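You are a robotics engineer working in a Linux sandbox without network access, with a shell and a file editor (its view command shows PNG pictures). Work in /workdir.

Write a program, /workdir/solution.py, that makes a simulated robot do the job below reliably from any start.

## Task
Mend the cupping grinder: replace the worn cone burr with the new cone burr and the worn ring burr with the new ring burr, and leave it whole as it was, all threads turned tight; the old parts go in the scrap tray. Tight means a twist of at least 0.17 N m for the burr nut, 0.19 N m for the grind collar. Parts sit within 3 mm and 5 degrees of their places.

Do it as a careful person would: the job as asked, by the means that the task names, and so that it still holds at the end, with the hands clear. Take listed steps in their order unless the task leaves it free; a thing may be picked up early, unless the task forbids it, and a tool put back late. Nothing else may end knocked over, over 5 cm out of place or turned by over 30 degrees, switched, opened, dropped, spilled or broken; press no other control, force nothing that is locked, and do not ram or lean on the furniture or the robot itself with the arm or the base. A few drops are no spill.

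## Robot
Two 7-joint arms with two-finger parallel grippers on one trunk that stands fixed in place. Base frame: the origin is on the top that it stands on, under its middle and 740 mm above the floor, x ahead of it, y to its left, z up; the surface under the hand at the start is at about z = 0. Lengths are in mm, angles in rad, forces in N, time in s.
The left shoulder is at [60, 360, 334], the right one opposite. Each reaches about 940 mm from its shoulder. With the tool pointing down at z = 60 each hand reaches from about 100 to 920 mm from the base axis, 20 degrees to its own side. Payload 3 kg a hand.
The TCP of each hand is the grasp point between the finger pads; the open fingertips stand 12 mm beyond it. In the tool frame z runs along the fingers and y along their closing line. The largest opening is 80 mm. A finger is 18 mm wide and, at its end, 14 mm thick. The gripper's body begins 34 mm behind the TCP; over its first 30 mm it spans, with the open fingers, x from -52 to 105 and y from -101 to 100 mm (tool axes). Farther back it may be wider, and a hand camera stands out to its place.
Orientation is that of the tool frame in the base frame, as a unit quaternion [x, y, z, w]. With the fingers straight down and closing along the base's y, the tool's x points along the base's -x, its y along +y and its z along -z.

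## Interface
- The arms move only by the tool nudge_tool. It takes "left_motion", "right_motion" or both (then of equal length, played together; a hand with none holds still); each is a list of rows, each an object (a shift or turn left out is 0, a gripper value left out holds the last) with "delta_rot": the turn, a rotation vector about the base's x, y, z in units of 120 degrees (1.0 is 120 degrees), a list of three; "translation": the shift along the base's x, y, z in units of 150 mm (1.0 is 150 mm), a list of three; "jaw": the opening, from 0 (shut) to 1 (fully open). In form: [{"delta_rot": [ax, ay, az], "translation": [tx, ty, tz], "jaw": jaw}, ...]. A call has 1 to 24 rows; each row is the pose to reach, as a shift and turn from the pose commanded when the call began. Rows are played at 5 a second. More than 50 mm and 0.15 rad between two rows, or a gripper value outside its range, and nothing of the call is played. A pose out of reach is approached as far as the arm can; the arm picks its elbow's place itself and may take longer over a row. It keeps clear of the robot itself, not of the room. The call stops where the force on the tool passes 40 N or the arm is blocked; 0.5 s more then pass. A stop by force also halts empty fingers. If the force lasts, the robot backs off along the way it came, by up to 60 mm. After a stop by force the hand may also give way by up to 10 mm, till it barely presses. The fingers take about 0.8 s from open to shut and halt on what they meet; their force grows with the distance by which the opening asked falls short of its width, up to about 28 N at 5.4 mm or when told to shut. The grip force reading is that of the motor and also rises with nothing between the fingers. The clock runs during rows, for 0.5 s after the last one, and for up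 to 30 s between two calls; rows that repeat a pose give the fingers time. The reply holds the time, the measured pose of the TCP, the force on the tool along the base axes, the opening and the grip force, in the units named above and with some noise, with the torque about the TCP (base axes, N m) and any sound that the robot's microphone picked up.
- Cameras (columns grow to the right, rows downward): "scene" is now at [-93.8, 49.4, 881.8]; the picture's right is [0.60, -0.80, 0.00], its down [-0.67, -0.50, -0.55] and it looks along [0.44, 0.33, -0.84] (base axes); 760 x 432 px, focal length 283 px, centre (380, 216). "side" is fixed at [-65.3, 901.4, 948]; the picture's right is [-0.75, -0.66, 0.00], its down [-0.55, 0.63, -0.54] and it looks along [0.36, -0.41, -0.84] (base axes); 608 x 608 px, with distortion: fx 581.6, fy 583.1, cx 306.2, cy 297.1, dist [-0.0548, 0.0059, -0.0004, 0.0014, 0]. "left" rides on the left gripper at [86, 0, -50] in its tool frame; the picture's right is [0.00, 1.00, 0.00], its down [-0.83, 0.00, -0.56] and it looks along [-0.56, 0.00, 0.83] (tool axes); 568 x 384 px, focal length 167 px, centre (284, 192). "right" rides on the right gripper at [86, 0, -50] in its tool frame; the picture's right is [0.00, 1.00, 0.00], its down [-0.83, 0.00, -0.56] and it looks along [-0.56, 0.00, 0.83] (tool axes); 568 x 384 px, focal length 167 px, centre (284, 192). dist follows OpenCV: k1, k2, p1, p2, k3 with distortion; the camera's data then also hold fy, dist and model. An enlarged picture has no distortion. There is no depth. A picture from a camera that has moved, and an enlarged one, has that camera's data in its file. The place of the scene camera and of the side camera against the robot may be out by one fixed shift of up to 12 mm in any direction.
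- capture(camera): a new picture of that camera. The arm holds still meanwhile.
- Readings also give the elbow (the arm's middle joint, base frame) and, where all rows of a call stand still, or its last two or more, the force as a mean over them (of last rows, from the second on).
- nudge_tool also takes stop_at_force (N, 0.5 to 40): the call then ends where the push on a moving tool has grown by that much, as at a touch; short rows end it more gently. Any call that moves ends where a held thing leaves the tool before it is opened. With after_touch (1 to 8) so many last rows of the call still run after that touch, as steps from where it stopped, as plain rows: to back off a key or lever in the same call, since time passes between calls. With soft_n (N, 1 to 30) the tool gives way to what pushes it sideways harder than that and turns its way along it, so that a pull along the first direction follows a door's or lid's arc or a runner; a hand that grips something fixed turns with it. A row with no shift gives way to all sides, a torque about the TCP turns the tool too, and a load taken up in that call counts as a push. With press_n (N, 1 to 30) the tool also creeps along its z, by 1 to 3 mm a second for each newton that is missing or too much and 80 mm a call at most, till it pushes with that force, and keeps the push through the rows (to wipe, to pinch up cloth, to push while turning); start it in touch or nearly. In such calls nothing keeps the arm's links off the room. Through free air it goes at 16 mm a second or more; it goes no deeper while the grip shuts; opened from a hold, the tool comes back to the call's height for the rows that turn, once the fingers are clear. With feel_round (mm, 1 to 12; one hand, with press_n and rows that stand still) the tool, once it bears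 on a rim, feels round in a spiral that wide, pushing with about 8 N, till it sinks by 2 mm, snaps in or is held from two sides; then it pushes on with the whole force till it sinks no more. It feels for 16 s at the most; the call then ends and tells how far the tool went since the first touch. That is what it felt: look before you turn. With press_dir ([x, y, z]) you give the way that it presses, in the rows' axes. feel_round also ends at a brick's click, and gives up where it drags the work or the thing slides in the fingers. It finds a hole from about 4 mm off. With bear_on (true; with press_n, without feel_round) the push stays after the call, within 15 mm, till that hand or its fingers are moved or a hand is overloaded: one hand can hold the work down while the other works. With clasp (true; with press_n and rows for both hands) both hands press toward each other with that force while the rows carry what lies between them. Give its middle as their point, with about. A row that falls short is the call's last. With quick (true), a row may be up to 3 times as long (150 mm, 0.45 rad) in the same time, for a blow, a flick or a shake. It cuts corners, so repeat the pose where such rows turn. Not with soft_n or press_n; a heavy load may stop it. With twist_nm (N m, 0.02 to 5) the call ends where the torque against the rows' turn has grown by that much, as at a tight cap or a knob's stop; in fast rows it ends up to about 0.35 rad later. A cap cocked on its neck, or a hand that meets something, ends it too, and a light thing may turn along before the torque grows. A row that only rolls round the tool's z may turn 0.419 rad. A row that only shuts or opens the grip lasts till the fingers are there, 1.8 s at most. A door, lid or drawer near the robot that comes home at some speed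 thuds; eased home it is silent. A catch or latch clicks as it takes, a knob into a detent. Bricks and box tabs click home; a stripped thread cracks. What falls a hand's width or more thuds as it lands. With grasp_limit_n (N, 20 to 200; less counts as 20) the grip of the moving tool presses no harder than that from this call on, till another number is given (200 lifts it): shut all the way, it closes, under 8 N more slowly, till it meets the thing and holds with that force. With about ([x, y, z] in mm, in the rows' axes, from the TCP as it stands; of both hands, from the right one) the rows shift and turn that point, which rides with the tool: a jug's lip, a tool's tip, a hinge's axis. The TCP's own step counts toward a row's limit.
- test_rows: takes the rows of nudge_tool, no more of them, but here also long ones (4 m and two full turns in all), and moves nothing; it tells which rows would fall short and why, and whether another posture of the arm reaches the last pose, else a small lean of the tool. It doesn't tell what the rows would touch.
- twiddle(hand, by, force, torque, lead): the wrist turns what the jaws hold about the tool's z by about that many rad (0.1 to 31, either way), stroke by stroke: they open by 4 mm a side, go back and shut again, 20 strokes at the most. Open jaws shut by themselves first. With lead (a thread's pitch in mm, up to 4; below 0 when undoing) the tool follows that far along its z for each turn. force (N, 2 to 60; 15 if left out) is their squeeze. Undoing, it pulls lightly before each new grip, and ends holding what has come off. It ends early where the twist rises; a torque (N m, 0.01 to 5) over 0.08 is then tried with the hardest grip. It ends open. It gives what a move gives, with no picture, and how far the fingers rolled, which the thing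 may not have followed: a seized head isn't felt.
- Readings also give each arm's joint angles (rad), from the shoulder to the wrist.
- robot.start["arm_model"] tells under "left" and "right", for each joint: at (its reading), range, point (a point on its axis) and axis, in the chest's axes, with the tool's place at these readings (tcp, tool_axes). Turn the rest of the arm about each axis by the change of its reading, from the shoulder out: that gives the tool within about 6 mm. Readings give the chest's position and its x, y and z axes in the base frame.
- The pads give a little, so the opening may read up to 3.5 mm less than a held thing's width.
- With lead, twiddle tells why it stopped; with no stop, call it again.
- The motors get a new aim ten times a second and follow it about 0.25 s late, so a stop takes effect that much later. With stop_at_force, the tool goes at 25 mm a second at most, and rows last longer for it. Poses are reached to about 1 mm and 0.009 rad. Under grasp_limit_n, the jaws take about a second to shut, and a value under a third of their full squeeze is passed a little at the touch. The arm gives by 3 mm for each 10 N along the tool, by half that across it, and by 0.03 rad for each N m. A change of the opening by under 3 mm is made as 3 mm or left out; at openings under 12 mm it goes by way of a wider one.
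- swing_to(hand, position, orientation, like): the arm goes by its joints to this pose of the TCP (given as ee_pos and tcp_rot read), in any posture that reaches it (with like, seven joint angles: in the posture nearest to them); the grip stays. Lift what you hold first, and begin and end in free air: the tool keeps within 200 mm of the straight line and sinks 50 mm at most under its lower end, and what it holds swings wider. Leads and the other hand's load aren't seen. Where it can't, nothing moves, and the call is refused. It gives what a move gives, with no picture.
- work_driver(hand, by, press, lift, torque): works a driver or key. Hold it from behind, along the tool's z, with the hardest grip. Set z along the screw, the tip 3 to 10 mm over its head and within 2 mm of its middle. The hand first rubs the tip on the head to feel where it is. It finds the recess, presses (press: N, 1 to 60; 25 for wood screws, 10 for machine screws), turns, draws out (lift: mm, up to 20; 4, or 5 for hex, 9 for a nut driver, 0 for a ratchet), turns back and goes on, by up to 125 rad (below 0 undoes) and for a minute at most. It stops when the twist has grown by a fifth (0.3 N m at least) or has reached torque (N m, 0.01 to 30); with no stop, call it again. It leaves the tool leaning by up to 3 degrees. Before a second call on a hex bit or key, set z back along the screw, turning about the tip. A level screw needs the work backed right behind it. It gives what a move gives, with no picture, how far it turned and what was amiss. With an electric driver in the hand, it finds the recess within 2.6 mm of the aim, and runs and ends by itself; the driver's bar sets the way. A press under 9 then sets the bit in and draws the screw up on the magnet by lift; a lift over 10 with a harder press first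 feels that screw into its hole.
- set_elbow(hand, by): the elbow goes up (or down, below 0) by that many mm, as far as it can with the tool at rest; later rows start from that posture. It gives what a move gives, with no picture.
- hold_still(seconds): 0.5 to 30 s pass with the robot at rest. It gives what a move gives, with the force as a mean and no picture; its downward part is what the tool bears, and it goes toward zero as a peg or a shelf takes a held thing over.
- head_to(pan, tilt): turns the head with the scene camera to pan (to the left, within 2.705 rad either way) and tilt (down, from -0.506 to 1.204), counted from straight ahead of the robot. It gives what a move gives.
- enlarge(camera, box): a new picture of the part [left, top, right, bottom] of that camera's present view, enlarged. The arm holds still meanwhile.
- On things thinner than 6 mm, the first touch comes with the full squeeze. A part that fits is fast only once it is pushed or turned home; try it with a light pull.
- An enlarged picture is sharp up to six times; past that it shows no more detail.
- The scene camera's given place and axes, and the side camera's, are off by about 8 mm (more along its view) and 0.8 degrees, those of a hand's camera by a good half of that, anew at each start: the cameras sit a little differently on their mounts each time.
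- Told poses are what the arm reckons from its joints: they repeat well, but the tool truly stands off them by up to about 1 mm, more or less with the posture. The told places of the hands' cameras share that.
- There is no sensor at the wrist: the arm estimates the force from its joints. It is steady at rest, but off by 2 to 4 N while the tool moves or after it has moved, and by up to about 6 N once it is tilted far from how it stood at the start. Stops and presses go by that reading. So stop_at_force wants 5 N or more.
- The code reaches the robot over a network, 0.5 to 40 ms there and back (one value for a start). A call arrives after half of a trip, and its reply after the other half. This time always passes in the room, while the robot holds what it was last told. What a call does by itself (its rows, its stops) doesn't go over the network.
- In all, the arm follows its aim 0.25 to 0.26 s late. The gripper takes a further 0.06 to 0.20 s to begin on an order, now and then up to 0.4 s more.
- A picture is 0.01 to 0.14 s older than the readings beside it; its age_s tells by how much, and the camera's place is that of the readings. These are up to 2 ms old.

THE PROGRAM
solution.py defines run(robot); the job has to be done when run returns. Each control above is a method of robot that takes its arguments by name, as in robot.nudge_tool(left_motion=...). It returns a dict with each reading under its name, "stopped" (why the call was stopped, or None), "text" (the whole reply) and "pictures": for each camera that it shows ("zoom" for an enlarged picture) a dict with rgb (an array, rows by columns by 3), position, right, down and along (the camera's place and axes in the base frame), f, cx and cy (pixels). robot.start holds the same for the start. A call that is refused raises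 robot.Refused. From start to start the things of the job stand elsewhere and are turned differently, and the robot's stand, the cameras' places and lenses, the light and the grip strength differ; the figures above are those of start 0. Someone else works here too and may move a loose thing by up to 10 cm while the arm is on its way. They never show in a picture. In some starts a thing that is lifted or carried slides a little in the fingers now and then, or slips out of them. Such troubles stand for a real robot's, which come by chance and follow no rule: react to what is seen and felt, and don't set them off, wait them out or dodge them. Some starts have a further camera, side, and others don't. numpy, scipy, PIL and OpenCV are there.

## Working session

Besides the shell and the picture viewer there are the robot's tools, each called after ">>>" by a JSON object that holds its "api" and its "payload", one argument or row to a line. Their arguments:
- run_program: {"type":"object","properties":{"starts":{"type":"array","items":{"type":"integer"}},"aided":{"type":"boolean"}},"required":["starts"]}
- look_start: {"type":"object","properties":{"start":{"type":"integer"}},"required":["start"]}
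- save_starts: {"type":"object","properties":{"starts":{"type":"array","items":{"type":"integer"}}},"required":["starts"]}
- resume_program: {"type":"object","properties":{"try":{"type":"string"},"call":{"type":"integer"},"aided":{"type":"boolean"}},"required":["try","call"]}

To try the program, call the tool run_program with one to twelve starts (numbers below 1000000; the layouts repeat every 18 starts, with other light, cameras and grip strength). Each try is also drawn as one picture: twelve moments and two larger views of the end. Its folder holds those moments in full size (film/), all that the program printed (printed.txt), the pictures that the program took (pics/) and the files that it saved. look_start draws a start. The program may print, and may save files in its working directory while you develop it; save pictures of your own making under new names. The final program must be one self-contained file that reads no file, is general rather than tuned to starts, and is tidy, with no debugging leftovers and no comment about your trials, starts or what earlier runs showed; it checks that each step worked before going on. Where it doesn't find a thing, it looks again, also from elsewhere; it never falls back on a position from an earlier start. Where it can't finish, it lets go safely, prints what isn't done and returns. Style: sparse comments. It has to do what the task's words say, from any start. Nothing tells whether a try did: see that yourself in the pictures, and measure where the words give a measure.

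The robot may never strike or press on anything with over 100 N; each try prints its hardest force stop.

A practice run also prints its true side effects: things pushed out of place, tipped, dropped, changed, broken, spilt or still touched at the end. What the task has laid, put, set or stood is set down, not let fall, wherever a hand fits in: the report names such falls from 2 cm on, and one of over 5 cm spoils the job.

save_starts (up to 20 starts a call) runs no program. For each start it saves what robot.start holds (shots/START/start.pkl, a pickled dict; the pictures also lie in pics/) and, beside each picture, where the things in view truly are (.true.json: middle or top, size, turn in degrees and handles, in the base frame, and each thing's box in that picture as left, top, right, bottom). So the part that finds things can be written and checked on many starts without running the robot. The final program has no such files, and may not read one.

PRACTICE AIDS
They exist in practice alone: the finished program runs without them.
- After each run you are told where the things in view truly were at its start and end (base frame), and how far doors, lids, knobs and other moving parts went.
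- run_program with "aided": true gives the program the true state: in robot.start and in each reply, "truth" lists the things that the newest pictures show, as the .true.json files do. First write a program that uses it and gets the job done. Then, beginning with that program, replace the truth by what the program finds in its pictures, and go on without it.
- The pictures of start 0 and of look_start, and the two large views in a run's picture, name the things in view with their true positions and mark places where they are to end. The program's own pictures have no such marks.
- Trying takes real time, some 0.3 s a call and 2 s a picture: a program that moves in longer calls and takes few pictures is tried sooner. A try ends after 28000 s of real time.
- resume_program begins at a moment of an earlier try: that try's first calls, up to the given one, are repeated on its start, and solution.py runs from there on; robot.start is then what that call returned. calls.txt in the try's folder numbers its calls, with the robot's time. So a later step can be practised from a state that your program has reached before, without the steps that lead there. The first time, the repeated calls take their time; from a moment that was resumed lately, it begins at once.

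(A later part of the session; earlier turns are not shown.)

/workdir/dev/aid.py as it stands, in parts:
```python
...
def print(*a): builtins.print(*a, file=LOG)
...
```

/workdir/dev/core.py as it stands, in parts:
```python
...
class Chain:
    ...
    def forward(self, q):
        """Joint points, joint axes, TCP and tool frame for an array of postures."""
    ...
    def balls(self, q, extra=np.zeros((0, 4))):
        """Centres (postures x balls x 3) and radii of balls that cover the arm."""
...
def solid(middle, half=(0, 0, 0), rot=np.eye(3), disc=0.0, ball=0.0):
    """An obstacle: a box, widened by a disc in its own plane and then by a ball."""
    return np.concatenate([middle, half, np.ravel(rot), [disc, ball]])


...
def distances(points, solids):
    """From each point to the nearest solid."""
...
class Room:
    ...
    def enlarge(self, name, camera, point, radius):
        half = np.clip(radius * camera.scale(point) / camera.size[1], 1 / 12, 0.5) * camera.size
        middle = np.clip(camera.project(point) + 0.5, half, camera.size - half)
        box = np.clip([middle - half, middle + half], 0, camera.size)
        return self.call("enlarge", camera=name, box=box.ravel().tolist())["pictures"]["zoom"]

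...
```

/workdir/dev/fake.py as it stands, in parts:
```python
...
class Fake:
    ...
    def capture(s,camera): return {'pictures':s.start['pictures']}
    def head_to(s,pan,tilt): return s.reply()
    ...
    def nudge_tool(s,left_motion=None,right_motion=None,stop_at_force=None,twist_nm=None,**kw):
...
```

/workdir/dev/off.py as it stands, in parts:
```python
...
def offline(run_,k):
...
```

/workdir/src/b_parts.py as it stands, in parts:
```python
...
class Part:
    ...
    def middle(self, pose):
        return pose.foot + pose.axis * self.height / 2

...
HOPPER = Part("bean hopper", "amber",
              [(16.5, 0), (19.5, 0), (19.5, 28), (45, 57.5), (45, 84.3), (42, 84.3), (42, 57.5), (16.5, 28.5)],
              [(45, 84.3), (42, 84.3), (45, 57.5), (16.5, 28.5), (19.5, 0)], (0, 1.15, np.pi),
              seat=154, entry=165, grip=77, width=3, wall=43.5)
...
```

```bash
cd /workdir; sed -n 270,520p src/g_job.py; cat dev/aid.py
```

```text
    def take(self, part, goal):
        """Grip the part, undo it if it is screwed on, and lift it clear. Gives the arm."""
        room = self.room
        arm = self.grasp(part, goal)
        pose = room.poses[part]
        if part is WORN_RING and room.slots is None:
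            room.slots = pose.lug
        point, _, wall = part.hold(pose)
        held = pose.moved(arm.rot.T, -arm.rot.T @ arm.position)
        held.foot[1] += wall - (point - arm.position) @ arm.rot[:, 1]
        if part.pitch and pose.on_grinder:
            self.unscrew(arm, part, pose.foot)
        arm.part, arm.held, arm.width = part, held, arm.opening
        del room.poses[part]
        arm.move((part.entry + 25 - arm.carried.foot[2] if pose.on_grinder else HOVER) * UP, step=12)
        self.check_hold(arm)
        return arm

    def unscrew(self, arm, part, foot):
        """Turn the gripped part, stroke by stroke, till it follows a light pull."""
        while foot[2] < part.seat + (part.turns + 5) * part.pitch:
            angle = arm.roll_left(1)
            arm.roll(angle, part.pitch)
            foot = foot + part.pitch * angle / TURN * UP
            if not arm.move(4 * UP, step=2, settle=2) and arm.position[2] > arm.target[0][2] - 1.5:
                return
            arm.move((foot[2] + part.grip - arm.target[0][2]) * UP)
            self.regrip(arm, part, foot, -1)
        raise Trouble(f"the {part.name} does not come off")

    @staticmethod
    def regrip(arm, part, foot, way):
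        """Let go, wind the wrist that way, and grip the part again."""
        arm.stay(opening=gape(part.width))
        arm.roll(way * arm.roll_left(way))
        arm.reach(foot + part.grip * UP, tool_down(yaw_of(arm.rot)))
        arm.stay(opening=0)
        if not arm.grips(part.width):
            raise Trouble(f"the {part.name} is not between the fingers")

    @staticmethod
    def check_hold(arm):
        """See that the part is still held, and how it sits in the fingers."""
        part, pose = arm.part, arm.carried
        if not arm.grips(arm.width):
            raise Trouble(f"the {part.name} has slipped")
        pose = find_held(arm.look(part.middle(pose), part.size + 10), part, pose) or pose
        arm.held = pose.moved(arm.rot.T, -arm.rot.T @ arm.position)

    # ---- putting

    def bring(self, arm, goal, rise):
        """Carry the held part to rise over goal, and anew if it has swung in the fingers on the way."""
        for _ in range(3):
            before = arm.held
            arm.travel(placings(arm.part, before, goal), rise, arm.width + 7, goal.on_grinder)
            self.check_hold(arm)
            if angle_between(before.axis, arm.held.axis) < 0.08:
                return

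    def set_down(self, arm, place):
        """Lower the part that was brought over place and let go; tells whether it came to bear at that height."""
        part, rot = arm.part, arm.target[1]
        position = place - part.under(arm.held.moved(rot, 0))
        arm.reach(position + 25 * UP, rot)
        arm.feel(position + 4 * UP, 4)
        if not (arm.position[2] < position[2] + 6 and arm.feel(position - 8 * UP) and arm.position[2] < position[2] + 4.5):
            arm.reach(position + HOVER * UP, rot)
            return False
        pose = arm.carried
        arm.let_go()
        self.locate(arm, part, pose)
        return True

    def lay_aside(self, arm, takers):
        """Set the held part down where the takers can get it."""
        for _ in range(12):
            spot = Pose(self.room.free_spot(arm.part, takers, self.shunned))
            with suppress(OutOfReach):
                if all(self.serves(each, arm.part, spot) < 3.5 for each in takers):
                    self.bring(arm, spot, HOVER)
                    if self.set_down(arm, spot.foot):
                        return
            self.shunned.append(spot.foot)
        raise Trouble(f"there is no room for the {arm.part.name}")

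    def insert(self, arm, seat):
        """Lower the held part onto the grinder till it bears in its seat or on its thread."""
        part = arm.part
        entry, leeway = part.entry - part.seat, 3.5 + (part.turns + 1) * part.pitch
        self.bring(arm, seat, entry + 25)
        if part.pitch:
            arm.roll(arm.roll_left(1))
        for turn in (0, 0.1, -0.1, 0.2, -0.2):
            position, rot = upright_at(part, arm.held, Pose(seat.foot, UP, spin(UP, turn) @ seat.lug), arm.target[1])
            arm.reach(position + (entry + 5) * UP, rot)
            arm.feel(position - 3 * UP)
            if arm.position[2] > position[2] + leeway:
                arm.stay(press_n=8, feel_round=3)
            if arm.position[2] < position[2] + leeway:
                return
            arm.move((position[2] + entry + 20 - arm.target[0][2]) * UP, step=12)
            self.check_hold(arm)
        raise Trouble(f"the {part.name} does not go on")

    def screw_on(self, arm, part, seat):
        """Run the part down its thread, then go on by small turns till it proves tight several times running."""
        ahead = (part.turns - 0.3) * TURN
        while ahead > 0.1:
            angle = min(ahead, arm.roll_left(-1))
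            arm.roll(-angle, part.pitch, about=seat.foot)
            ahead -= angle
            self.regrip(arm, part, seat.foot + part.pitch * (ahead / TURN + 0.5) * UP, 1)
        test, angle, times = (self.nut_stays, 3.5, 3) if part is NUT else (self.collar_resists, 0.5, 2)
        proofs = 0
        for _ in range(int(4 * TURN / angle) + times):
            if arm.roll_left(-1) < angle:
                self.regrip(arm, part, seat.foot, 1)
            proofs = proofs + 1 if test(arm, angle) else 0
            if proofs == times:
                return
        raise Trouble(f"the {part.name} does not get tight")

    @staticmethod
    def nut_stays(arm, angle):
        """Turn on; tells whether the nut is so fast that its corners force the turning fingers apart."""
        openings = [arm.opening]
        for _ in range(8):
            arm.roll(-0.13)
            openings.append(arm.opening)
        arm.roll(8 * 0.13 - angle, NUT.pitch, 0.3)
        return min(np.ptp(openings[:5]), np.ptp(openings[4:])) > 0.25

    @staticmethod
    def collar_resists(arm, angle):
        """Turn on; tells whether the collar bears a lasting twist, by what goes of it when the fingers open."""
        arm.roll(-angle, COLLAR.pitch, 0.1)
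        loaded = arm.twist
        arm.stay(opening=gape(COLLAR.width))
        twist = loaded - arm.twist
        arm.stay(opening=0)
        return twist > 0.26

    # ---- the steps

    def fetch(self, part, goal):
        """Get the part into a hand that can put it at goal, setting it down on the way if need be."""
        for _ in range(6):
            arm = self.take(part, goal)
            if self.serves(arm, part, goal, arm.held) < np.inf:
                return arm
            self.lay_aside(arm, [arm] if self.serves(arm, part, goal) < np.inf else self.room.arms)
        raise Trouble(f"no hand gets a good hold of the {part.name}")

    def remove(self, part):
        if self.room.poses[part].on_grinder:
            arm = self.take(part, None)
            self.lay_aside(arm, [arm])

    def tray_spot(self, part, arms):
        """The free place in the tray that one of the arms reaches best."""
        tray, free = self.room.tray, np.maximum(TRAY_SIZE / 2 - part.radius - 18, 0)
        spots = [tray.foot + tray.frame @ [*(free * way), TRAY_FLOOR] for way in product((1, -1), (0, 1, -1))]

        def cost(spot):
            crowded = max(part.size + 8 - distances(spot + 10 * UP, self.room.things()), 0)
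            return 3 * crowded + min(20, *(self.serves(arm, part, Pose(spot)) for arm in arms))

        return Pose(min(spots, key=cost))

    def scrap(self, part):
        room = self.room
        if not room.in_tray(part.under(room.poses[part])):
            arm = self.fetch(part, self.tray_spot(part, room.arms))
            for _ in range(5):
                spot = self.tray_spot(part, [arm])
                self.bring(arm, spot, HOVER)
                over = arm.position
                if not self.tray_stays(arm):
                    continue
                if norm(arm.position - over) > 2:
                    self.bring(arm, spot, HOVER)
                if self.set_down(arm, spot.foot):
                    self.tray_stays(room.active)
                    break
        if part not in room.poses or not room.in_tray(part.under(room.poses[part])):
            raise Trouble(f"the {part.name} is not in the scrap tray")

    def install(self, part):
        room = self.room
        arm = self.fetch(part, room.seat(part))
        seat = room.seat(part).shifted(arm.axis - room.axis)
        self.insert(arm, seat)
        if part.pitch:
            arm.part, room.poses[part] = None, seat
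            self.screw_on(arm, part, seat)
        arm.let_go()
        self.locate(arm, part, seat)
        if not agree(part, room.poses[part], seat):
            raise Trouble(f"the {part.name} is not in its place")

    def free_hands(self):
        """Set down what is still held, or else open the hand and draw it back."""
        arm = next((each for each in self.room.arms if each.part), self.room.active)
        if arm and arm.part and arm.grips(arm.width):
            arm.move(HOVER * UP, step=12)
            self.lay_aside(arm, [arm])
        elif arm:
            arm.let_go()

    def recover(self, part):
        room = self.room
        last = next((arm.carried for arm in room.arms if arm.part), room.poses.get(part, room.seat(part))).foot
        held = any(arm.part and arm.grips(arm.width) for arm in room.arms)
        self.free_hands()
        if not held:
            self.find_again(part, last)

    def persist(self, step, part):
        for _ in range(6):
            with suppress(Trouble):
                return step(part)
            self.recover(part)
        return step(part)

    def work(self):
        self.survey()
        while self.steps:
            self.persist(*self.steps[0])
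            del self.steps[0]


def run(robot):
    job = Job(robot)
    try:
        job.work()
    except Exception as error:
        print(f"Stopped because {error}. Not done:", ", ".join(f"{step.__name__} the {part.name}" for step, part in job.steps))
        with suppress(Trouble):
            job.free_hands()
    for arm in job.room.arms:
        with suppress(Trouble):
            arm.park()
import pickle, time, traceback, builtins
np.set_printoptions(precision=2, suppress=True, linewidth=200)
LOG = open('log.txt', 'w', buffering=1)
def print(*a): builtins.print(*a, file=LOG)
D = dict(n=0, truth=[], rec=[], known={}, t0=time.time(), notes=[], fmax=0)
PARTS = {p.name: p for p in TAKE_OFF + PUT_ON}
def f1(v): return '[' + ' '.join('%.1f' % x for x in v) + ']'
def f2(v): return '[' + ' '.join('%.2f' % x for x in v) + ']'
_T = Trouble.__init__
def tinit(self, *a):
    _T(self, *a)
    if type(self) is Trouble: print('  TROUBLE', *a); D['notes'].append(f"#{D['n']} {a[0]}")
Trouble.__init__ = tinit
_call = Room.call
def call(self, control, **a):
    D['n'] += 1; D['room'] = self
    try: r = _call(self, control, **a)
    except Trouble as e:
        D['n'] -= 1
        if control == 'swing_to':
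            arm = [x for x in self.arms if x.name == a['hand']][0]
            print(f"  #{D['n']} REFUSED {arm.name[0]} {f1(arm.position)}->{f1(a['position'])} q={f2(arm.joints)}->{f2(a['like'])} {arm.part and arm.part.name}")
        else: print(f"  #{D['n']} REFUSED {e}")
        raise
    if 'pictures' in r and r['pictures']:
        D['truth'] = r.get('truth') or []; D['k'] = D.get('k', 0) + 1
        for t in D['truth']: D['known'][t['name']] = t
    if control in ('nudge_tool', 'swing_to'):
        h = a.get('hand') or ('left' if 'left_motion' in a else 'right'); arm = [x for x in self.arms if x.name == h][0]
        extra = [l for l in r['text'].split('\n') if l and not l.startswith(('left_', 'right_', 'chest', 'head pan', 'time', 'left joints', 'right joints', 'stopped', 'stops so far'))]
        if control == 'swing_to': what = 'swing e=' + f1(arm.position - a['position']) + ' dq=%.2f' % abs(arm.joints - a['like']).max()
        else:
            rows = a[h + '_motion']; x = rows[-1]
            what = f"n{len(rows)} d={f1(np.array(x['translation'])*150)} rz={x['delta_rot'][2]*TURN/3:.2f}" + (f" jaw={x['jaw']*80:.0f}" if 'jaw' in x else '') + ''.join(f' {k[:5]}={v}' for k, v in a.items() if 'motion' not in k)
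        s = r['stopped'] or ''
        print(f"  #{D['n']} t={r['time']:.0f} {h[0]} {what} p={f1(arm.position)} yaw={yaw_of(arm.rot):.2f} tilt={angle_between(arm.rot[:,2],-UP):.2f} F={f1(arm.read('contact_force'))} Tz={arm.twist:.2f} o={arm.opening} g={arm.read('grip_force'):.0f} m={arm.chain.margin(arm.joints):.2f}",
              ('TOUCH' if 'as was asked' in s else 'STOP ' + s[:120]) if s else '', ' | '.join(extra)[:200])
        if s and 'as was asked' not in s and 'left the tool' not in s: D['notes'].append(f"#{D['n']} {s[:90]}")
    return r
Room.call = call
_init = View.__init__
def init(self, picture, mount=None, hand=None, ground=None):
    _init(self, picture, mount, hand, ground); self.n, self.k, self.truth, self.mount = D['n'], D.get('k'), D['truth'], mount
    self.cam = D['room'].active.name if hand is not None else 'scene'
View.__init__ = init
def tr(view, name): return next((t for t in view.truth if t['name'] == name), None)
def rec(kind, view, **k): D['rec'].append(dict(kind=kind, n=view.n, pic=view.k, cam=view.cam, hand=view.hand, mount=view.mount, ground=view.ground, truth=view.truth, known=dict(D['known']), **k))
def pd(p): return p and (p.foot.copy(), p.axis.copy(), p.lug.copy())
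def say(t): return 'unlisted' if t is None else f"{f1(t['centre'])} yaw={t['yaw']:.0f} tilt={t['tilt']}"
_match = match
def match(*a):
    r = _match(*a); D['s'] = r[1]; return r
_part = find_part
def find_part(view, part, poses, half, need):
    D['s'] = 0; r = _part(view, part, poses, half, need); t = tr(view, part.name)
    rec('part', view, part=part.name, poses=[pd(p) for p in poses] if len(poses) < 140 else None, places=np.unique(np.round([part.under(p) for p in poses], 2), axis=0), half=half, need=need, got=pd(r), s=D['s'])
    if r or t or len(poses) < 100: print(f"  V{view.n} {part.name} n={len(poses)} half={half} s={D['s']:.2f}/{need} got={f1(part.middle(r)) + ' tilt=%.0f' % np.degrees(r.tilt) if r else None} truth={say(t)} err={f1(part.middle(r) - t['centre']) if r and t else ''}")
    return r
_lugs = find_lugs
def find_lugs(view, pose, guess):
    r = _lugs(view, pose, guess); t = min((t for t in view.truth if 'ring burr' in t['name']), key=lambda t: norm(t['centre'] - pose.foot), default=None); rec('lugs', view, part=t and t['name'], pose=pd(pose))
    print(f"  V{view.n} lugs {np.degrees(np.arctan2(r.lug[1], r.lug[0])) % 180:.0f} truth={t and t['yaw'] % 180}")
    return r
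_held = find_held
def find_held(view, part, pose):
    r = _held(view, part, pose); t = tr(view, part.name); rec('held', view, part=part.name, pose=pd(pose), got=pd(r)); R = view.hand[1]; mid = part.middle
    print(f"  V{view.n} held {part.name} s={D['s']:.2f}", r and f"moved={f1((mid(r) - mid(pose)) @ R)} tilt={np.degrees(r.tilt):.1f} (was {np.degrees(pose.tilt):.1f})", t and f"err={f1((mid(r or pose) - t['centre']) @ R)} {say(t)} lug={np.degrees(np.arctan2(pose.lug[1], pose.lug[0])):.0f}")
    return r
_tray = find_tray
def find_tray(view, near, half):
    r = _tray(view, near, half); t = tr(view, 'scrap tray'); rec('tray', view, near=near, half=half)
    if r or t: print(f"  V{view.n} tray", r and (f1(r.foot), round(np.degrees(np.arctan2(r.lug[1], r.lug[0]))) % 180), t and (t.get('top') or t['centre'], t['yaw'] % 180))
    return r
_leaf = find_leaflet
def find_leaflet(view, axis):
    r = _leaf(view, axis); t = D['known'].get('grinder leaflet'); rec('leaflet', view, axis=axis)
    print(f"  V{view.n} leaflet", r and (f1(r[0] + 96.5 * r[1]), round(np.degrees(np.arctan2(r[1][1], r[1][0]))) - 90), say(t))
    return r
_mount = solve_mount
def solve_mount(sightings, height):
    r = _mount(sightings, height)
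    if len(sightings) > 3: print(f"  MOUNT {f2(r[0] * [1, 1, 1, 100, 100, 100])} at={f2(r[1])} miss={f1(norm(r[2]))}")
    return r
def traced(name):
    f = getattr(Job, name)
    def g(self, *a, **k):
        print(f"{name} {[getattr(x, 'name', None) or (f1(x) if isinstance(x, np.ndarray) else '') for x in a]} #{D['n']} real={time.time() - D['t0']:.0f} cpu={time.process_time():.0f}")
        try: return f(self, *a, **k)
        except OutOfReach as e: print('  OUT', name, e); raise
    setattr(Job, name, g)
for _n in ('calibrate', 'search', 'search_grinder', 'take', 'set_down', 'lay_aside', 'insert', 'screw_on', 'unscrew', 'remove', 'scrap', 'install', 'recover'): traced(_n)
_recover = Job.recover
def recover(self, part): D['notes'].append(f"#{D['n']} recover {part.name}"); return _recover(self, part)
Job.recover = recover
_persist = Job.persist
def persist(self, step, part):
    r = self.room; k = len(D.setdefault('states', []))
    D['states'].append(dict(n=D['n'], left=len(self.steps), start={a: b for a, b in r.robot.start.items()} if not k else None, known=dict(D['known']),
        arms=[(a.mount, a.axis, a.target) for a in r.arms], active=r.active.name, room=(r.axis, r.leaflet, pd(r.tray), r.slots, r.clutter.data), poses={p.name: pd(x) for p, x in r.poses.items()}))
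    return _persist(self, step, part)
Job.persist = persist
def restore(robot, run_, n):
    S = pickle.load(open(f'/workdir/runs/{run_}/states.pkl', 'rb')); s = S[[s['n'] for s in S].index(n)]
    class First: start = S[0]['start']
    job = Job(First); r = job.room; r.robot = robot; D['room'] = r; D['n'] = s['n']; D['known'] = s['known']; r.call('hold_still', seconds=0.5)
    for a, (a.mount, a.axis, a.target) in zip(r.arms, s['arms']):
        if a.mount is not None: a.lens.remount(a.mount)
        if a.name == s['active']: r.active = a
    r.axis, r.leaflet, t, r.slots, c = s['room']; r.tray = Pose(*t); r.clutter = KDTree(c); r.poses = {PARTS[n]: Pose(*x) for n, x in s['poses'].items()}
    job.steps = job.steps[-s['left']:]
    return job
def watched(f, name):
    def g(arm, angle):
        r = f(arm, angle); print('  ', f.__name__, r); return r
    return staticmethod(g)
Job.nut_stays = watched(Job.nut_stays, 'burr nut'); Job.collar_resists = watched(Job.collar_resists, 'grind collar')
_work = Job.work
def work(self):
    try: _work(self); builtins.print('FINISHED', end=' ')
    except Exception as e:
        print('TRACE', ' > '.join(f'{x.name}:{x.lineno}' for x in traceback.extract_tb(e.__traceback__))); builtins.print('FAILED', repr(e), end=' '); raise
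Job.work = work
main = run
def run(robot):
    try: main(robot)
    finally:
        builtins.print(D['n'], 'calls, real', round(time.time() - D['t0']), '; '.join(D['notes'])[:700])
        pickle.dump(D['rec'], open('rec.pkl', 'wb')); pickle.dump(D.get('states'), open('states.pkl', 'wb'))
```

```bash
cd /workdir; ls dev runs; cat dev/off.py dev/recs.py dev/sub.py dev/t_sup2.py dev/fk.sh; ls runs/026* | head -30
```

```text
dev:
aid.py
build.sh
core.py
e1.py
e2.py
e3.py
e4.py
e5.py
e6.py
e7.py
e8.py
e9.py
fake.py
fk.sh
kin.py
m7.npy
mk.sh
mont.py
mounts.pkl
off.py
pp.sh
recs.py
smoke.py
sub.py
t_ba.py
t_base.py
t_cal.py
t_close.py
t_clut.py
t_cost.py
t_dbg.py
t_dbg2.py
t_dim.py
t_facts.py
t_held.py
t_hop.py
t_hop2.py
t_kin.py
t_leaf.py
t_look.py
t_lug.py
t_lug2.py
t_lug3.py
t_lug4.py
t_lug5.py
t_m2.py
t_noise.py
t_prof.py
t_room.py
t_room2.py
t_room3.py
t_scene.py
t_show.py
t_show2.py
t_sup.py
t_sup2.py
t_tray.py
t_v1.py
t_wide.py
v0.py
xlib.py

runs:
002_start7
003_start7
004_start7
006_start7
007_start7
008_start7
009_start7
010_start7
011_start11
011_start13
011_start16
011_start4
012_start10
012_start6
012_start9
013_start19
013_start22
013_start25
013_start26
013_start29
013_start34
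014_start19
014_start22
014_start25
014_start26
014_start29
014_start34
015_start19
015_start22
015_start25
015_start26
015_start29
015_start34
016_start19
017_start19
018_start36
018_start38
018_start40
018_start41
018_start42
018_start44
018_start47
018_start49
018_start50
018_start51
018_start52
018_start53
019_start36
020_start36
020_start38
020_start40
020_start41
020_start42
020_start44
020_start47
020_start49
020_start50
020_start51
020_start52
020_start53
021_start36
022_start47
023_start36
024_start36
025_start42
026_start54
026_start55
026_start56
026_start58
026_start59
026_start60
026_start62
026_start63
026_start65
026_start67
026_start69
026_start70
from recs import *
def offline(run_,k):
    S=pickle.load(open(f'/workdir/runs/{run_}/states.pkl','rb')); s=S[k]
    class First: start=S[0]['start']
    job=Job(First); r=job.room
    for a,(a.mount,a.axis,a.target) in zip(r.arms,s['arms']):
        if a.mount is not None: a.lens.remount(a.mount)
        if a.name==s['active']: r.active=a
        put(a,a.parked)
    r.axis,r.leaflet,t,r.slots,c=s['room']; r.tray=Pose(*t); r.clutter=KDTree(c); r.poses={PARTS[n]:Pose(*x) for n,x in s['poses'].items()}
    job.steps=job.steps[-s['left']:]; return job
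def put(a,q):
    _,_,p,R=a.chain.forward(q); a.room.readings.update({a.name+'_joint angles':q,a.name+'_ee_pos':p[0],a.name+'_tcp_rot':Rotation.from_matrix(R[0]).as_quat()}); a.target=p[0],R[0]
def topmap(job,marks=()):
    r=job.room; im=np.full((700,1200,3),255,np.uint8); P=lambda p:(int(r.axis[1]+600-p[1]),int(650-p[0]))
    for p in r.clutter.data: cv2.circle(im,P(p),3,(190,190,190),-1)
    g=grid(r.axis,600,6).reshape(-1,3); g=g[distances(g+12*UP,r.furniture())<1]
    for p in g: cv2.circle(im,P(p),3,(60,60,60),-1)
    for p,c,t in marks: cv2.circle(im,P(p),4,c,-1); cv2.putText(im,t,P(p),0,.4,c)
    return cv2.resize(im,None,fx=.7,fy=.7,interpolation=cv2.INTER_AREA)
import sys,glob,pickle,os,json
sys.path.insert(0,'/workdir/dev')
from core import *
from v0 import load
np.set_printoptions(precision=2,suppress=True,linewidth=200)
PARTS={p.name:p for p in TAKE_OFF+PUT_ON}
def records(pat,kinds=None):
    for d in sorted(glob.glob('/workdir/runs/'+pat)):
        if not os.path.exists(d+'/rec.pkl'): continue
        files=[f for f in sorted(glob.glob(d+'/pics/*.png'),key=lambda f:int(os.path.basename(f).split('_')[0])) if not os.path.basename(f).startswith('000_')]
        R=pickle.load(open(d+'/rec.pkl','rb')); mounts=pickle.load(open(d+'/mounts.pkl','rb')) if os.path.exists(d+'/mounts.pkl') else {r['cam']:r['mount'] for r in R if r['kind']=='mount'}
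        for r in R:
            if r['kind']=='mount' or (kinds and r['kind'] not in kinds): continue
            r['run']=os.path.basename(d); r['file']=files[r['pic']-1]; r['cal']=r['mount'] is not None
            r['mount']=mounts.get(r['cam'],r['mount']); r['t']=next((t for t in r['truth'] if t['name']==r.get('part')),None)
            yield r
import functools
@functools.cache
def ground_of(d,cam): 
    im=load(f'{d}/000_{cam}.png')['rgb']; return np.median(im,(0,1))
def view_of(r): return View(load(r['file']),r['mount'],r['hand'],r.get('ground',ground_of(os.path.dirname(r['file']),r['cam']) if r['cam']!='scene' else None))
def true_pose(r):
    p=PARTS[r['part']]; return Pose(np.array(r['t']['centre'],float)-p.height/2*UP,lug=heading(np.radians(r['t']['yaw'])))
def draw(r,view,sets,box=None,gain=None):
    im=load(r['file'])['rgb'].astype(np.float32)
    if box is not None:
        c,rad=box; u=view.project(c); h=rad*view.scale(c); k=380/(2*h)
    else: u=view.size/2; k=1; h=None
    W,H=(380,380) if h else view.size
    M=np.float32([[k,0,W/2-k*u[0]],[0,k,H/2-k*u[1]]]); im=cv2.warpAffine(im,M,(int(W),int(H)),flags=cv2.INTER_CUBIC)
    im=np.uint8(np.clip(255*(np.clip(im,0,255)/255)**(gain or 0.7),0,255)).copy()
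    for pts,col in sets:
        for q in view.project(pts)@M[:,:2].T+M[:,2]: cv2.circle(im,(int(round(q[0]*4)),int(round(q[1]*4))),4,col,-1,cv2.LINE_AA,2)
    cv2.putText(im,f"{r['run'][-2:]} {r['n']}",(3,12),0,0.45,(255,255,0)); return im
def sheet(ims,cols,name='/workdir/pics/m.png'):
    H=max(i.shape[0] for i in ims); W=max(i.shape[1] for i in ims); rows=-(-len(ims)//cols); S=np.zeros((rows*H,cols*W,3),np.uint8)
    for k,i in enumerate(ims): S[k//cols*H:k//cols*H+i.shape[0],k%cols*W:k%cols*W+i.shape[1]]=i
    cv2.imwrite(name,S[...,::-1])
def sub(p,*pairs):
    p='/workdir/'+p; s=open(p).read()
    for a,b in pairs:
        assert s.count(a)==1,(a,s.count(a)); s=s.replace(a,b)
    open(p,'w').write(s)
def between(p,a,b,new):
    p='/workdir/'+p; s=open(p).read(); assert s.count(a)==1,(a,s.count(a)); i=s.index(a); j=s.index(b,i+1) if b else len(s)
    open(p,'w').write(s[:i]+new+s[j:])
from recs import *
rows=pickle.load(open('/tmp/sup.pkl','rb'))
def w(x,k=0.12): return 1/KDTree(x['q']).query_ball_point(x['q'],k*x['size']*x['sc'],return_length=True)
def plain(x): return x['s'].mean()
def dedupe(x): return np.average(x['s'],weights=w(x))
def ways(x):
    W=w(x); a=np.arctan2(x['nrm'][:,1],x['nrm'][:,0])
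    return min(np.average(x['s'],weights=W*np.cos(a-b)**4+1e-9) for b in np.arange(8)*np.pi/8)
def sides(x):
    W=w(x); d=x['q']-x['q'].mean(0); a=np.arctan2(d[:,1],d[:,0])
    return min(np.average(x['s'],weights=W*(1+np.cos(a-b))+1e-9) for b in np.arange(8)*np.pi/4)
def both(x): return (ways(x)+sides(x))/2
for f in (plain,dedupe,ways,sides,both):
    print(f.__name__)
    for lab,sel in (('true near',lambda x:x['ok'] and x['sc']>2.6),('true far',lambda x:x['ok'] and x['sc']<=2.6 and x['need']!=0.3),('true wide',lambda x:x['ok'] and x['need']==0.3),('false up',lambda x:not x['ok'] and x['tilt']<.5),('false lying',lambda x:not x['ok'] and x['tilt']>.5)):
        a=np.array([f(x) for x in rows if sel(x)]); print('   ',lab,len(a),np.percentile(a,[0,2,10,50,90,98,100]))
print()
for name in PARTS:
    for lab,sel in (('T table',lambda x:x['ok'] and not x['grinder']),('T grind',lambda x:x['ok'] and x['grinder']),('F',lambda x:not x['ok'] and (x['tilt']>.5 or plain(x)<.7))):
        X=[x for x in rows if x['part']==name and sel(x)]
        if not X: continue
        pc=lambda f: np.percentile([f(x) for x in X],[0,10,90,100])
        print(f'{name:15s}{lab:8s}{len(X):4d}',pc(dedupe),pc(sides),'R/G',pc(lambda x:np.median(x['c'][:,0]/x['c'][:,1])),'G/B',pc(lambda x:np.median(x['c'][:,1]/x['c'][:,2])),'lum',pc(lambda x:np.median(x['c'].mean(1))))
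#!/bin/bash
cd /workdir/dev; export OMP_NUM_THREADS=1; python3 fake.py 0 1 2 3 4 5 6 7 8 > /tmp/a.txt 2>&1 & python3 fake.py 9 10 11 12 13 14 15 16 17 > /tmp/b.txt 2>&1; wait; cat /tmp/a.txt /tmp/b.txt | tr -s ' '
runs/026_start54:
calls.txt
film
film.png
log.txt
pics
printed.txt
rec.pkl
solution.py
states.pkl

runs/026_start55:
calls.txt
film
film.png
log.txt
pics
printed.txt
rec.pkl
solution.py
states.pkl

runs/026_start56:
calls.txt
film
film.png
log.txt
pics
printed.txt
rec.pkl
```

```bash
cd /workdir; cat dev/fake.py; cat dev/smoke.py
```

```text
"""Kinematic stand-in for the robot: checks logic and planner only."""
import sys,json,glob,pickle,time,traceback
import core
from core import *
np.set_printoptions(precision=1,suppress=True,linewidth=170)
class Fake:
    class Refused(Exception): pass
    def __init__(s,n):
        s.start=pickle.load(open(f'/workdir/shots/{n}/start.pkl','rb')); s.r=dict(s.start); s.t=0; s.calls=0; s.swings=0
        L=[((356,400),(181,697),(368,564),(320,207)),((306,50),(297,242),(221,179),(237,-217)),((306,50),(221,166),(195,332),(295,-187)),((306,50),(124,158),(264,195),(292,-187)),((356,100),(454,126),(311,246),(342,-199)),((356,100),(280,305),(167,455),(392,-239)),((356,0),(250,151),(405,105),(219,-202)),((356,100),(353,357),(371,287),(219,-216)),((306,50),(303,245),(204,256),(191,-250)),((356,0),(235,125),(402,294),(284,-196)),((356,0),(365,124),(230,135),(330,-184)),((356,200),(313,520),(97,481),(414,-77)),((356,0),(414,215),(186,196),(284,-248)),((256,50),(304,398),(72,114),(137,-220)),((356,50),(319,269),(256,200),(356,-227)),((356,100),(238,259),(215,436),(288,-199)),((306,350),(49,661),(374,550),(249,144)),((306,150),(96,157),(251,315),(247,-153))][n%18]
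        G,c,r,t=[at_height(x,0) for x in L]; s.G=G
        T={}
        for f in glob.glob(f'/workdir/shots/{n}/pics/*.true.json'):
            for x in json.load(open(f))['things']: T[x['name']]=x
        lf=T.get('grinder leaflet') or {0:dict(centre=G+[258,35,0],yaw=-98),2:dict(centre=G+[185,-97,0],yaw=-94),4:dict(centre=G+[261,37,0],yaw=-97),12:dict(centre=G+[207,-80,0],yaw=-96)}[n%18]; b=heading(np.radians(lf['yaw']+90))
        s.leaf=(at_height(lf['centre'],0)-96.5*b,b); s.tray=Pose(t,UP,heading(np.radians(T['scrap tray']['yaw'])))
        s.P={p:Pose(G+p.seat*UP,lug=heading(np.pi/2)) for p in TAKE_OFF}; s.P[NEW_CONE]=Pose(c); s.P[NEW_RING]=Pose(r,lug=heading(n*0.7))
        s.ch={h:Chain(s.start['arm_model'][h],np.array(s.start['chest position'])) for h in('left','right')}
        s.q={h:np.array(s.start[h+'_joint angles']) for h in s.ch}; s.held={h:None for h in s.ch}; s.fast={NUT:1,COLLAR:1}
    def pose(s,h): _,_,p,R=s.ch[h].forward(s.q[h]); return p[0],R[0]
    def reply(s,stopped=None):
        s.calls+=1
        for h in s.ch:
            p,R=s.pose(h); s.r.update({h+'_ee_pos':p,h+'_tcp_rot':Rotation.from_matrix(R).as_quat(),h+'_joint angles':s.q[h]})
            if s.held[h]: s.P[s.held[h][0]]=s.held[h][1].moved(R,p)
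        s.r['stopped']=stopped; s.r['text']=''; s.r['time']=s.t; return dict(s.r)
    def drop(s,h):
        if s.held[h]:
            part=s.held[h][0]; P=s.P[part]; u=part.under(P); r=min(part.rests,key=lambda r:abs(r-P.tilt)); way=unit(at_height(P.axis,0))
            s.P[part]=part.set_on(Pose(P.foot,UP*np.cos(r)+way*np.sin(r),unit(at_height(P.lug,0))),u)
        s.held[h]=None
    def swing_to(s,hand,position,orientation,like):
        s.t+=abs(s.q[hand]-like).max()/0.7+0.8; s.swings+=1; s.q[hand]=np.array(like); return s.reply()
    def capture(s,camera): return {'pictures':s.start['pictures']}
    def head_to(s,pan,tilt): return s.reply()
    def enlarge(s,camera,box):
        s.calls+=1; p=dict(s.start['pictures'][camera]); k=p['rgb'].shape[0]/(box[3]-box[1])
        if camera!='scene':
            c=[a for a in s.room.arms if a.name==camera][0].camera; p.update(position=c.eye,right=c.axes[:,0],down=c.axes[:,1],along=c.axes[:,2])
        p.update(f=p['f']*k,cx=(p['cx']-box[0])*k,cy=(p['cy']-box[1])*k,rgb=p['rgb']*0+100); return {'pictures':{'zoom':p}}
    def nudge_tool(s,left_motion=None,right_motion=None,stop_at_force=None,twist_nm=None,**kw):
        h='left' if left_motion else 'right'; rows=left_motion or right_motion; p0,R0=s.pose(h); s.t+=0.5; s.r[h+'_torque']=[0,0,0]
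        assert len(rows)<=24; last=np.zeros(3); lastr=np.zeros(3)
        for row in rows:
            s.t+=0.2; d=np.array(row['translation'])*150; rv=np.array(row['delta_rot'])*TURN/3; assert norm(d-last)<=50 and norm(rv-lastr)<0.419
            p=p0+d; R=Rotation.from_rotvec(rv).as_matrix()@R0; stop=None
            if 'jaw' in row:
                s.t+=0.3; s.r[h+'_opening']=row['jaw']*80; s.drop(h)
                if row['jaw']==0:
                    for part,P in sorted(s.P.items(),key=lambda x:x[0].width):
                        l=P.moved(R.T,-R.T@p)
                        c,w,wall=part.hold(P)
                        if norm(c-wall*R[:,1]-p)<12 and abs((c-wall*R[:,1]-p)@R[:,1])<3 and not (part.lugs and NUT in s.P and False): s.held[h]=(part,l); s.r[h+'_opening']=w
            if s.held[h]:
                part,l=s.held[h]; P=l.moved(R,p); on=norm((P.foot-s.G)[:2])<5; entry=part.seat+(7 if part.pitch else 0); floor=entry if on else 4 if norm(P.foot-s.tray.foot)<60 else 0
                if part.pitch and on and s.P[part].foot[2]<entry+0.01 and (abs(rv[2])>1e-6 or s.P[part].foot[2]<entry-0.01):
                    z=s.P[part].foot[2]+(rv-lastr)[2]*part.pitch/TURN
                    if z<part.seat-0.05: z=part.seat; stop=twist_nm and 'twist'; s.r[h+'_torque']=[0,0,0.5]
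                    p[2]+=z-P.foot[2]
                elif part.under(P)[2]<floor: p[2]+=floor-part.under(P)[2]; stop=stop_at_force and 'force'
            q=s.q[h].copy(); w=s.ch[h].forward(q)[1][6,0]; q[6]+=(rv-lastr)@w
            for _ in range(4):
                pts,ax,t,Rt=s.ch[h].forward(q); J=np.vstack([np.cross(ax[:,0],t-pts[:,0]).T/200,ax[:,0].T])
                q=np.clip(q+np.linalg.pinv(J)@np.r_[(p-t[0])/200,turn_of(R@Rt[0].T)],s.ch[h].low,s.ch[h].high)
            s.q[h]=q; last,lastr=d,rv; s.reply(); s.calls-=1
            if stop: break
        return s.reply(stop)
def stubs(m,F):
    def fp(view,part,poses,half,need):
        P=F.P[part]; P=m.Pose(P.foot.copy(),P.axis.copy(),P.lug.copy())
        if view.shows(part.middle(P),5) and any(abs(part.middle(P)-part.middle(p))[:2].max()<half and abs(P.foot[2]-p.foot[2])<30 and abs(P.tilt-p.tilt)<0.3 for p in poses): return P
    m.find_part=fp; m.find_lugs=lambda v,p:p
    m.find_held=lambda v,part,p:p; m.find_leaflet=lambda v,a:F.leaf
    m.find_tray=lambda v,near,half:m.Pose(F.tray.foot,UP,F.tray.lug) if v.shows(F.tray.foot+62*heading(np.arange(6))).all() else None
    m.is_rough=lambda v,c,r:(c[:,1]<F.G[1]-440) if r<10 else np.array([min(norm(x-at_height(P.foot,0)) for P in F.P.values())<50 for x in c])
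    m.Job.nut_stays=m.Job.collar_resists=staticmethod(lambda arm,a:(arm.roll(-a,1.25),True)[1])
    m.solve_mount=lambda s,h:(np.zeros(6),s[0][1],np.zeros((len(s),3)))
def go(n,verbose,tip=None):
    F=Fake(n); stubs(core,F)
    J=Job(F); F.room=J.room; t0=time.process_time(); log=[]
    def wrapm(name):
        f=getattr(J,name)
        def g(*a,**k):
            r=f(*a,**k); arm=J.room.active
            if name=='survey': log.append(f'survey t={F.t:.0f} '+''.join(a.name[0] for a in J.room.arms if a.axis is not None))
            if name=='take': log.append(f'{a[0].name.split()[1]}:{r.name[0]}'+('L%.1f'%angle_between(r.held.axis,-UP))*int(angle_between(r.held.axis,-UP)>.1)+'F'*int(abs(r.joints[4])>1.6))
            if name=='set_down': log.append(str(a[1][:2].astype(int)))
            if name=='recover': log.append('RECOVER')
            if name=='lay_aside' and tip and (rest:=tip.pop(part_[0],None)):
                P=F.P[part_[0]]; F.P[part_[0]]=part_[0].resting(part_[0].under(P)+[20,30,0],[part_[0].rests[rest]])[0 if rest==2 else n]
            if name=='take': part_[:]=[a[0]]
            if verbose: print(name,[getattr(x,'name',x) for x in a],f't={F.t:.0f}',arm.joints)
            return r
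        setattr(J,name,g)
    part_=[None]
    for m in ('survey','take','set_down','insert','screw_on','recover','lay_aside'): wrapm(m)
    try: J.work(); res='OK'
    except Exception as e:
        res=repr(e)
        if verbose or not isinstance(e,Trouble): traceback.print_exc()
    print(n,res,f't={F.t:.0f} calls={F.calls} swings={F.swings} cpu={time.process_time()-t0:.0f}',' '.join(log),flush=True)
if __name__=='__main__':
    import os
    for n in sys.argv[1:]: go(int(n),len(sys.argv)==2,{COLLAR:2,NUT:1,HOPPER:1+int(n)%2} if os.environ.get('TIP') else None)
"""Runs solution.py (with its aid) on the fake robot, to catch slips of the pen."""
import sys,os,types; sys.path.insert(0,'/workdir/dev'); import fake; from fake import *
os.makedirs('/tmp/smoke',exist_ok=True); os.chdir('/tmp/smoke')
n=int(sys.argv[1]); F=Fake(n)
src=open('/workdir/solution.py').read(); cut=src.find('import pickle, time, traceback'); cut=len(src) if cut<0 else cut
m=types.ModuleType('sol'); sys.modules['sol']=m; exec(compile(src[:cut],'solution.py','exec'),m.__dict__)
by={p.name:p for p in m.TAKE_OFF+m.PUT_ON}; F.P={by[p.name]:P for p,P in F.P.items()}; stubs(m,F)
def truth(): return [dict(name=p.name,centre=(P.foot+P.axis*p.height/2).round().tolist(),yaw=0,tilt=0) for p,P in F.P.items()]+[dict(name='scrap tray',centre=F.tray.foot.tolist(),tilt=0,yaw=0)]
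e0=F.enlarge; F.enlarge=lambda camera,box:{**e0(camera,box),'truth':truth()}
exec(compile('\n'*src[:cut].count('\n')+src[cut:],'solution.py','exec'),m.__dict__)
i0=m.Room.__init__
def init(s,r): i0(s,r); F.room=s
m.Room.__init__=init; m.run(F); print(open('log.txt').read()[-300:])
```

```bash
cd /workdir/runs/026_start63; grep -n -A8 -B10 '#58 ' log.txt | cut -c1-330; sed -n 55,60p calls.txt | cut -c1-600; cat printed.txt; ls film pics | head -60
```

```text
62-  V50 held hopper lid s=0.86 moved=[-0.1 -0.1 -0.2] tilt=0.2 (was 0.0) err=[-0.9 -0.2 -0.3] [356.0 -1.0 277.0] yaw=-90 tilt=0 lug=-0
63-lay_aside ['left', ''] #50 real=163 cpu=8
64-  #51 t=73 l swing e=[0.1 -0.4 -0.3] dq=0.03 p=[330.6 65.1 519.7] yaw=0.49 tilt=0.00 F=[0.8 0.1 -0.7] Tz=-0.20 o=21.1 g=33 m=0.61  
65-  #52 t=75 l swing e=[0.6 -0.3 0.9] dq=0.04 p=[383.2 73.0 270.1] yaw=0.58 tilt=0.54 F=[1.1 0.2 2.8] Tz=-0.20 o=21.1 g=33 m=0.89  
66-  #53 t=78 l swing e=[-0.0 -0.7 0.2] dq=0.04 p=[432.2 106.7 400.2] yaw=0.78 tilt=0.00 F=[0.6 -0.1 1.4] Tz=-0.14 o=21.1 g=33 m=0.44  
67-  #54 t=79 l swing e=[0.3 0.4 -0.3] dq=0.03 p=[356.3 159.5 195.2] yaw=0.78 tilt=0.00 F=[2.8 -0.6 1.0] Tz=-0.01 o=21.1 g=33 m=0.23  
68-  #55 t=81 l swing e=[0.6 0.5 -0.3] dq=0.04 p=[356.6 159.6 75.1] yaw=0.78 tilt=0.00 F=[0.5 0.6 0.9] Tz=-0.14 o=21.1 g=33 m=0.26  
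69-  V56 held hopper lid s=0.89 moved=[0.9 -0.4 -0.1] tilt=0.4 (was 0.3) err=[0.2 -1.2 -0.0] [356.0 160.0 64.0] yaw=-45 tilt=0 lug=45
70-set_down ['left', '[356.5 159.3 0.0]'] #56 real=196 cpu=10
71-  #57 t=82 l n1 d=[0.4 0.8 -25.1] rz=0.00 p=[356.8 159.7 50.1] yaw=0.78 tilt=0.00 F=[1.1 -0.3 -0.6] Tz=-0.14 o=21.1 g=33 m=0.30  
72:  #58 t=84 l n6 d=[0.0 0.0 -21.0] rz=0.00 stop_=7 p=[348.2 166.0 48.0] yaw=0.79 tilt=0.01 F=[1.6 0.6 -0.4] Tz=-0.25 o=21.1 g=33 m=0.28 STOP stopped in row 4 (left hand): the arm was blocked (forearm on something outside); the commanded pose is now the measured the left forearm leant on something, up to 45 N | hardest press of
73-  #59 t=85 l n1 d=[8.2 -6.1 27.3] rz=-0.00 p=[356.8 160.3 75.4] yaw=0.78 tilt=0.00 F=[-1.2 1.3 0.6] Tz=-0.15 o=21.1 g=33 m=0.25  hardest press of base, trunk or arm so far: 44 N
74-  #60 t=90 l swing e=[-0.1 0.1 0.0] dq=0.01 p=[392.6 290.2 400.0] yaw=0.79 tilt=0.01 F=[1.2 -0.9 0.7] Tz=-0.31 o=21.1 g=33 m=0.50  hardest press of base, trunk or arm so far: 44 N
75-  #61 t=92 l swing e=[-0.3 -0.3 -0.5] dq=0.02 p=[536.0 259.5 124.8] yaw=0.78 tilt=0.00 F=[1.5 -0.2 0.0] Tz=-0.19 o=21.1 g=33 m=0.59  hardest press of base, trunk or arm so far: 44 N
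76-  #62 t=93 l swing e=[0.3 0.2 0.1] dq=0.02 p=[536.6 260.0 75.4] yaw=0.78 tilt=0.00 F=[0.7 0.2 1.5] Tz=-0.05 o=21.1 g=33 m=0.61  hardest press of base, trunk or arm so far: 44 N
77-  V63 held hopper lid s=0.86 moved=[0.1 0.1 0.3] tilt=0.1 (was 0.1) err=[0.0 -0.7 -0.0] [536.0 260.0 64.0] yaw=-45 tilt=0 lug=45
78-set_down ['left', '[536.5 259.3 0.0]'] #63 real=229 cpu=11
79-  #64 t=94 l n1 d=[0.3 0.1 -24.7] rz=0.00 p=[536.4 260.0 50.3] yaw=0.78 tilt=0.00 F=[0.7 2.3 -0.5] Tz=-0.15 o=21.1 g=33 m=0.63  hardest press of base, trunk or arm so far: 44 N
80-  #65 t=96 l n6 d=[0.0 0.0 -21.0] rz=0.00 stop_=7 p=[536.7 260.2 29.3] yaw=0.78 tilt=0.00 F=[-0.4 -0.1 1.0] Tz=-0.13 o=21.1 g=33 m=0.65  hardest press of base, trunk or arm so far: 44 N
55 81.1 s swing_to
56 81.2 s enlarge
57 82.4 s nudge_tool
58 84.4 s nudge_tool
59 85.2 s nudge_tool
60 89.8 s swing_to
FINISHED 476 calls, real 1326 #58 stopped in row 4 (left hand): the arm was blocked (forearm on something outside); the comm
film:
00_0s.png
01_27s.png
02_55s.png
03_90s.png
04_129s.png
05_160s.png
06_228s.png
07_286s.png
08_398s.png
09_546s.png
10_607s.png
11_702s.png

pics:
000_left.json
000_left.png
000_right.json
000_right.png
000_scene.json
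000_scene.png
000_side.json
000_side.png
008_scene.json
008_scene.png
009_zoom.json
009_zoom.png
013_zoom.json
013_zoom.png
015_zoom.json
015_zoom.png
018_zoom.json
018_zoom.png
020_zoom.json
020_zoom.png
023_zoom.json
023_zoom.png
025_zoom.json
025_zoom.png
033_zoom.json
033_zoom.png
035_zoom.json
035_zoom.png
038_zoom.json
038_zoom.png
040_zoom.json
040_zoom.png
043_zoom.json
043_zoom.png
045_zoom.json
045_zoom.png
048_zoom.json
048_zoom.png
049_zoom.json
049_zoom.png
050_zoom.json
050_zoom.png
051_zoom.json
051_zoom.png
052_zoom.json
```

```bash
cd /workdir; cat dev/build.sh; cat > solution.py <<'E'
import numpy as np
def run(robot):
    r=robot.start
    print(r['left_joint angles'], r['left_ee_pos'], r['left_tcp_rot'], r['right_joint angles'])
    robot.head_to(pan=0.45,tilt=1.1)
    robot.capture(camera='scene')
    robot.enlarge(camera='scene',box=[253,100,507,244])
    robot.capture(camera='side')
    for k in range(3):
        r=robot.nudge_tool(left_motion=[{'translation':[0,0,-4/150]}],stop_at_force=7)
        print(r['left_joint angles'], r['left_ee_pos'], r['stopped'])
E
```

```text
#!/bin/bash
# build.sh [extra dev files]: src + extras -> solution.py ; src -> dev/core.py
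cd /workdir
python3 - "$@" <<'P'
import sys,glob
t='\n\n\n'.join(open(f).read().strip('\n') for f in sorted(glob.glob('src/*.py')))+'\n'
open('dev/core.py','w').write(t)
open('solution.py','w').write(t+''.join('\n\n'+open('dev/'+f).read() for f in sys.argv[1:]))
P
python3 -m py_compile solution.py
```

>>> {"api": "resume_program", "payload": {
  "try": "026_start63",
  "call": 57,
  "aided": true
}}

```text
start 63: the program ran to its end; ended at 86 s after 7 calls; force stops 0; side effects: burr lid is still touched; burr hopper is still touched; picture: runs/027_start63/film.png
truly, at the start (base frame, mm): new cone burr middle [235.0, 125.0, 11.0], turned -164.0 degrees; new ring burr middle [402.0, 293.0, 11.0], turned -27.0 degrees; bean hopper middle [356.0, 0.0, 196.0], turned -90.0 degrees; hopper lid middle [356.0, 0.0, 245.0], turned -90.0 degrees; grind collar middle [356.0, 0.0, 144.0], turned -90.0 degrees; scrap tray top [284.0, -196.0, 4.0], turned -91.0 degrees; grinder leaflet middle [579.0, -66.0, 133.0], turned -85.0 degrees
truly, at the end (base frame, mm): new cone burr middle [235.0, 125.0, 11.0], turned -164.0 degrees; new ring burr middle [402.0, 293.0, 11.0], turned -27.0 degrees; bean hopper middle [359.0, -3.0, 198.0], turned -91.0 degrees; hopper lid middle [356.0, 158.0, 28.0], turned -45.0 degrees; burr nut middle [356.0, 0.0, 158.0], turned -90.0 degrees; grind collar middle [356.0, 0.0, 144.0], turned -90.0 degrees; scrap tray top [284.0, -196.0, 4.0], turned -91.0 degrees; grinder leaflet middle [579.0, -66.0, 133.0], turned -85.0 degrees; scrap tray middle [284.0, -196.0, 11.0], turned -91.0 degrees
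[1.702, 0.374, -0.866, 2.733, 1.066, 0.325, 0.611] [356.7, 159.8, 50.3] [-0.382, 0.924, 0.0, -0.001] [-1.927, -0.55, -0.054, 2.248, -0.03, 1.443, -0.77]
[1.679, 0.386, -0.84, 2.724, 1.094, 0.323, 0.59] [356.8, 159.9, 46.2] None
[1.66, 0.393, -0.813, 2.717, 1.124, 0.319, 0.567] [356.3, 157.9, 43.9] stopped in row 1 (left hand): the arm was blocked (forearm on something outside); the commanded pose is now the measured one
[1.639, 0.408, -0.787, 2.71, 1.154, 0.318, 0.546] [356.0, 158.3, 39.3] None
```

```bash
cd /workdir; ls runs/027_start63/pics runs/027_start63/film | tail -30; cd dev; cat > t_fore.py <<'E'
from off import *
J=offline('026_start63',0); r=J.room; a=r.arms[0]
q=np.array([1.66, 0.393, -0.813, 2.717, 1.124, 0.319, 0.567])
pts,ax,tcp,rot=a.chain.forward(q); print(pts[:,0],ax[:,0],tcp)
c,rad=a.chain.balls(q)
hop=[solid(HOPPER.middle(r.poses[HOPPER]),(0,0,HOPPER.height/2),np.eye(3),45)]
for x,y,d in zip(c[0],rad,distances(c[0],hop)-rad): print(x,y,round(d))
print(a.chain.low,a.chain.high,a.chain.rest)
E
python3 t_fore.py
```

```text
runs/027_start63/film:
00_0s.png
01_5s.png
02_17s.png
03_22s.png
04_27s.png
05_39s.png
06_50s.png
07_60s.png
08_65s.png
09_73s.png
10_84s.png
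11_86s.png

runs/027_start63/pics:
073_scene.json
073_scene.png
074_zoom.json
074_zoom.png
075_side.json
075_side.png
[[ 60.   360.1  333.9 ]
 [ 60.   360.1  333.9 ]
 [ 49.18 239.55 625.83]
 [104.21 182.08 604.14]
 [270.63 139.88 250.87]
 [270.63 139.88 250.87]
 [356.45 158.01 143.68]] [[ 0.    0.   -1.  ]
 [ 1.   -0.09  0.  ]
 [ 0.03  0.38 -0.92]
 [ 0.74  0.61  0.28]
 [-0.31 -0.06  0.95]
 [-0.21  0.98 -0.01]
 [ 0.    0.01  1.  ]] [[356.5  157.33  43.68]]
[131.71 353.69 333.9 ] 58.0 329
[-11.71 366.51 333.9 ] 58.0 427
[ 56.75 323.94 421.48] 60.0 377
[ 54.05 293.8  494.46] 60.0 396
[ 51.35 263.66 567.44] 60.0 427
[145.15 215.47 619.44] 60.0 400
[ 63.28 148.68 588.84] 60.0 391
[170.81 120.14 561.01] 58.0 310
[194.3  124.79 488.04] 58.0 239
[211.91 128.27 433.31] 58.0 187
[206.97 206.78 396.3 ] 50.0 213
[230.46 211.43 323.32] 50.0 169
[253.95 216.07 250.35] 50.0 145
[270.63 139.88 250.87] 52.0 68
[313.56 149.26 242.27] 48.0 63
[412.94 101.    99.05] 24.0 66
[412.96 101.25 134.05] 24.0 50
[390.38 123.69  98.91] 24.0 76
[390.39 123.94 133.9 ] 24.0 63
[367.81 146.38  98.76] 24.0 92
[367.83 146.62 133.76] 24.0 81
[345.25 169.07  98.61] 24.0 113
[345.26 169.31 133.61] 24.0 103
[322.68 191.75  98.46] 24.0 136
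[322.7  192.   133.46] 24.0 128
[300.11 214.44  98.31] 24.0 162
[300.13 214.69 133.31] 24.0 155
[380.64 181.7   99.5 ] 21.0 128
[380.65 181.91 128.5 ] 21.0 121
[290.59  92.22 110.17] 23.0 59
[317.55 119.18 133.97] 15.0 68
[308.61 206.46 173.36] 25.0 143
[404.52 110.04 174.  ] 25.0 51
[356.57 158.29 178.68] 45.0 69
[356.59 158.67 233.68] 45.0 69
[356.62 159.06 288.68] 46.0 79
[-2.86 -1.73 -2.86  0.1  -2.86 -0.58 -3.65] [2.86 1.73 2.86 3.04 2.86 3.12 2.08] [ 0.16  0.05  0.08  1.58 -0.    1.52  0.24]
```

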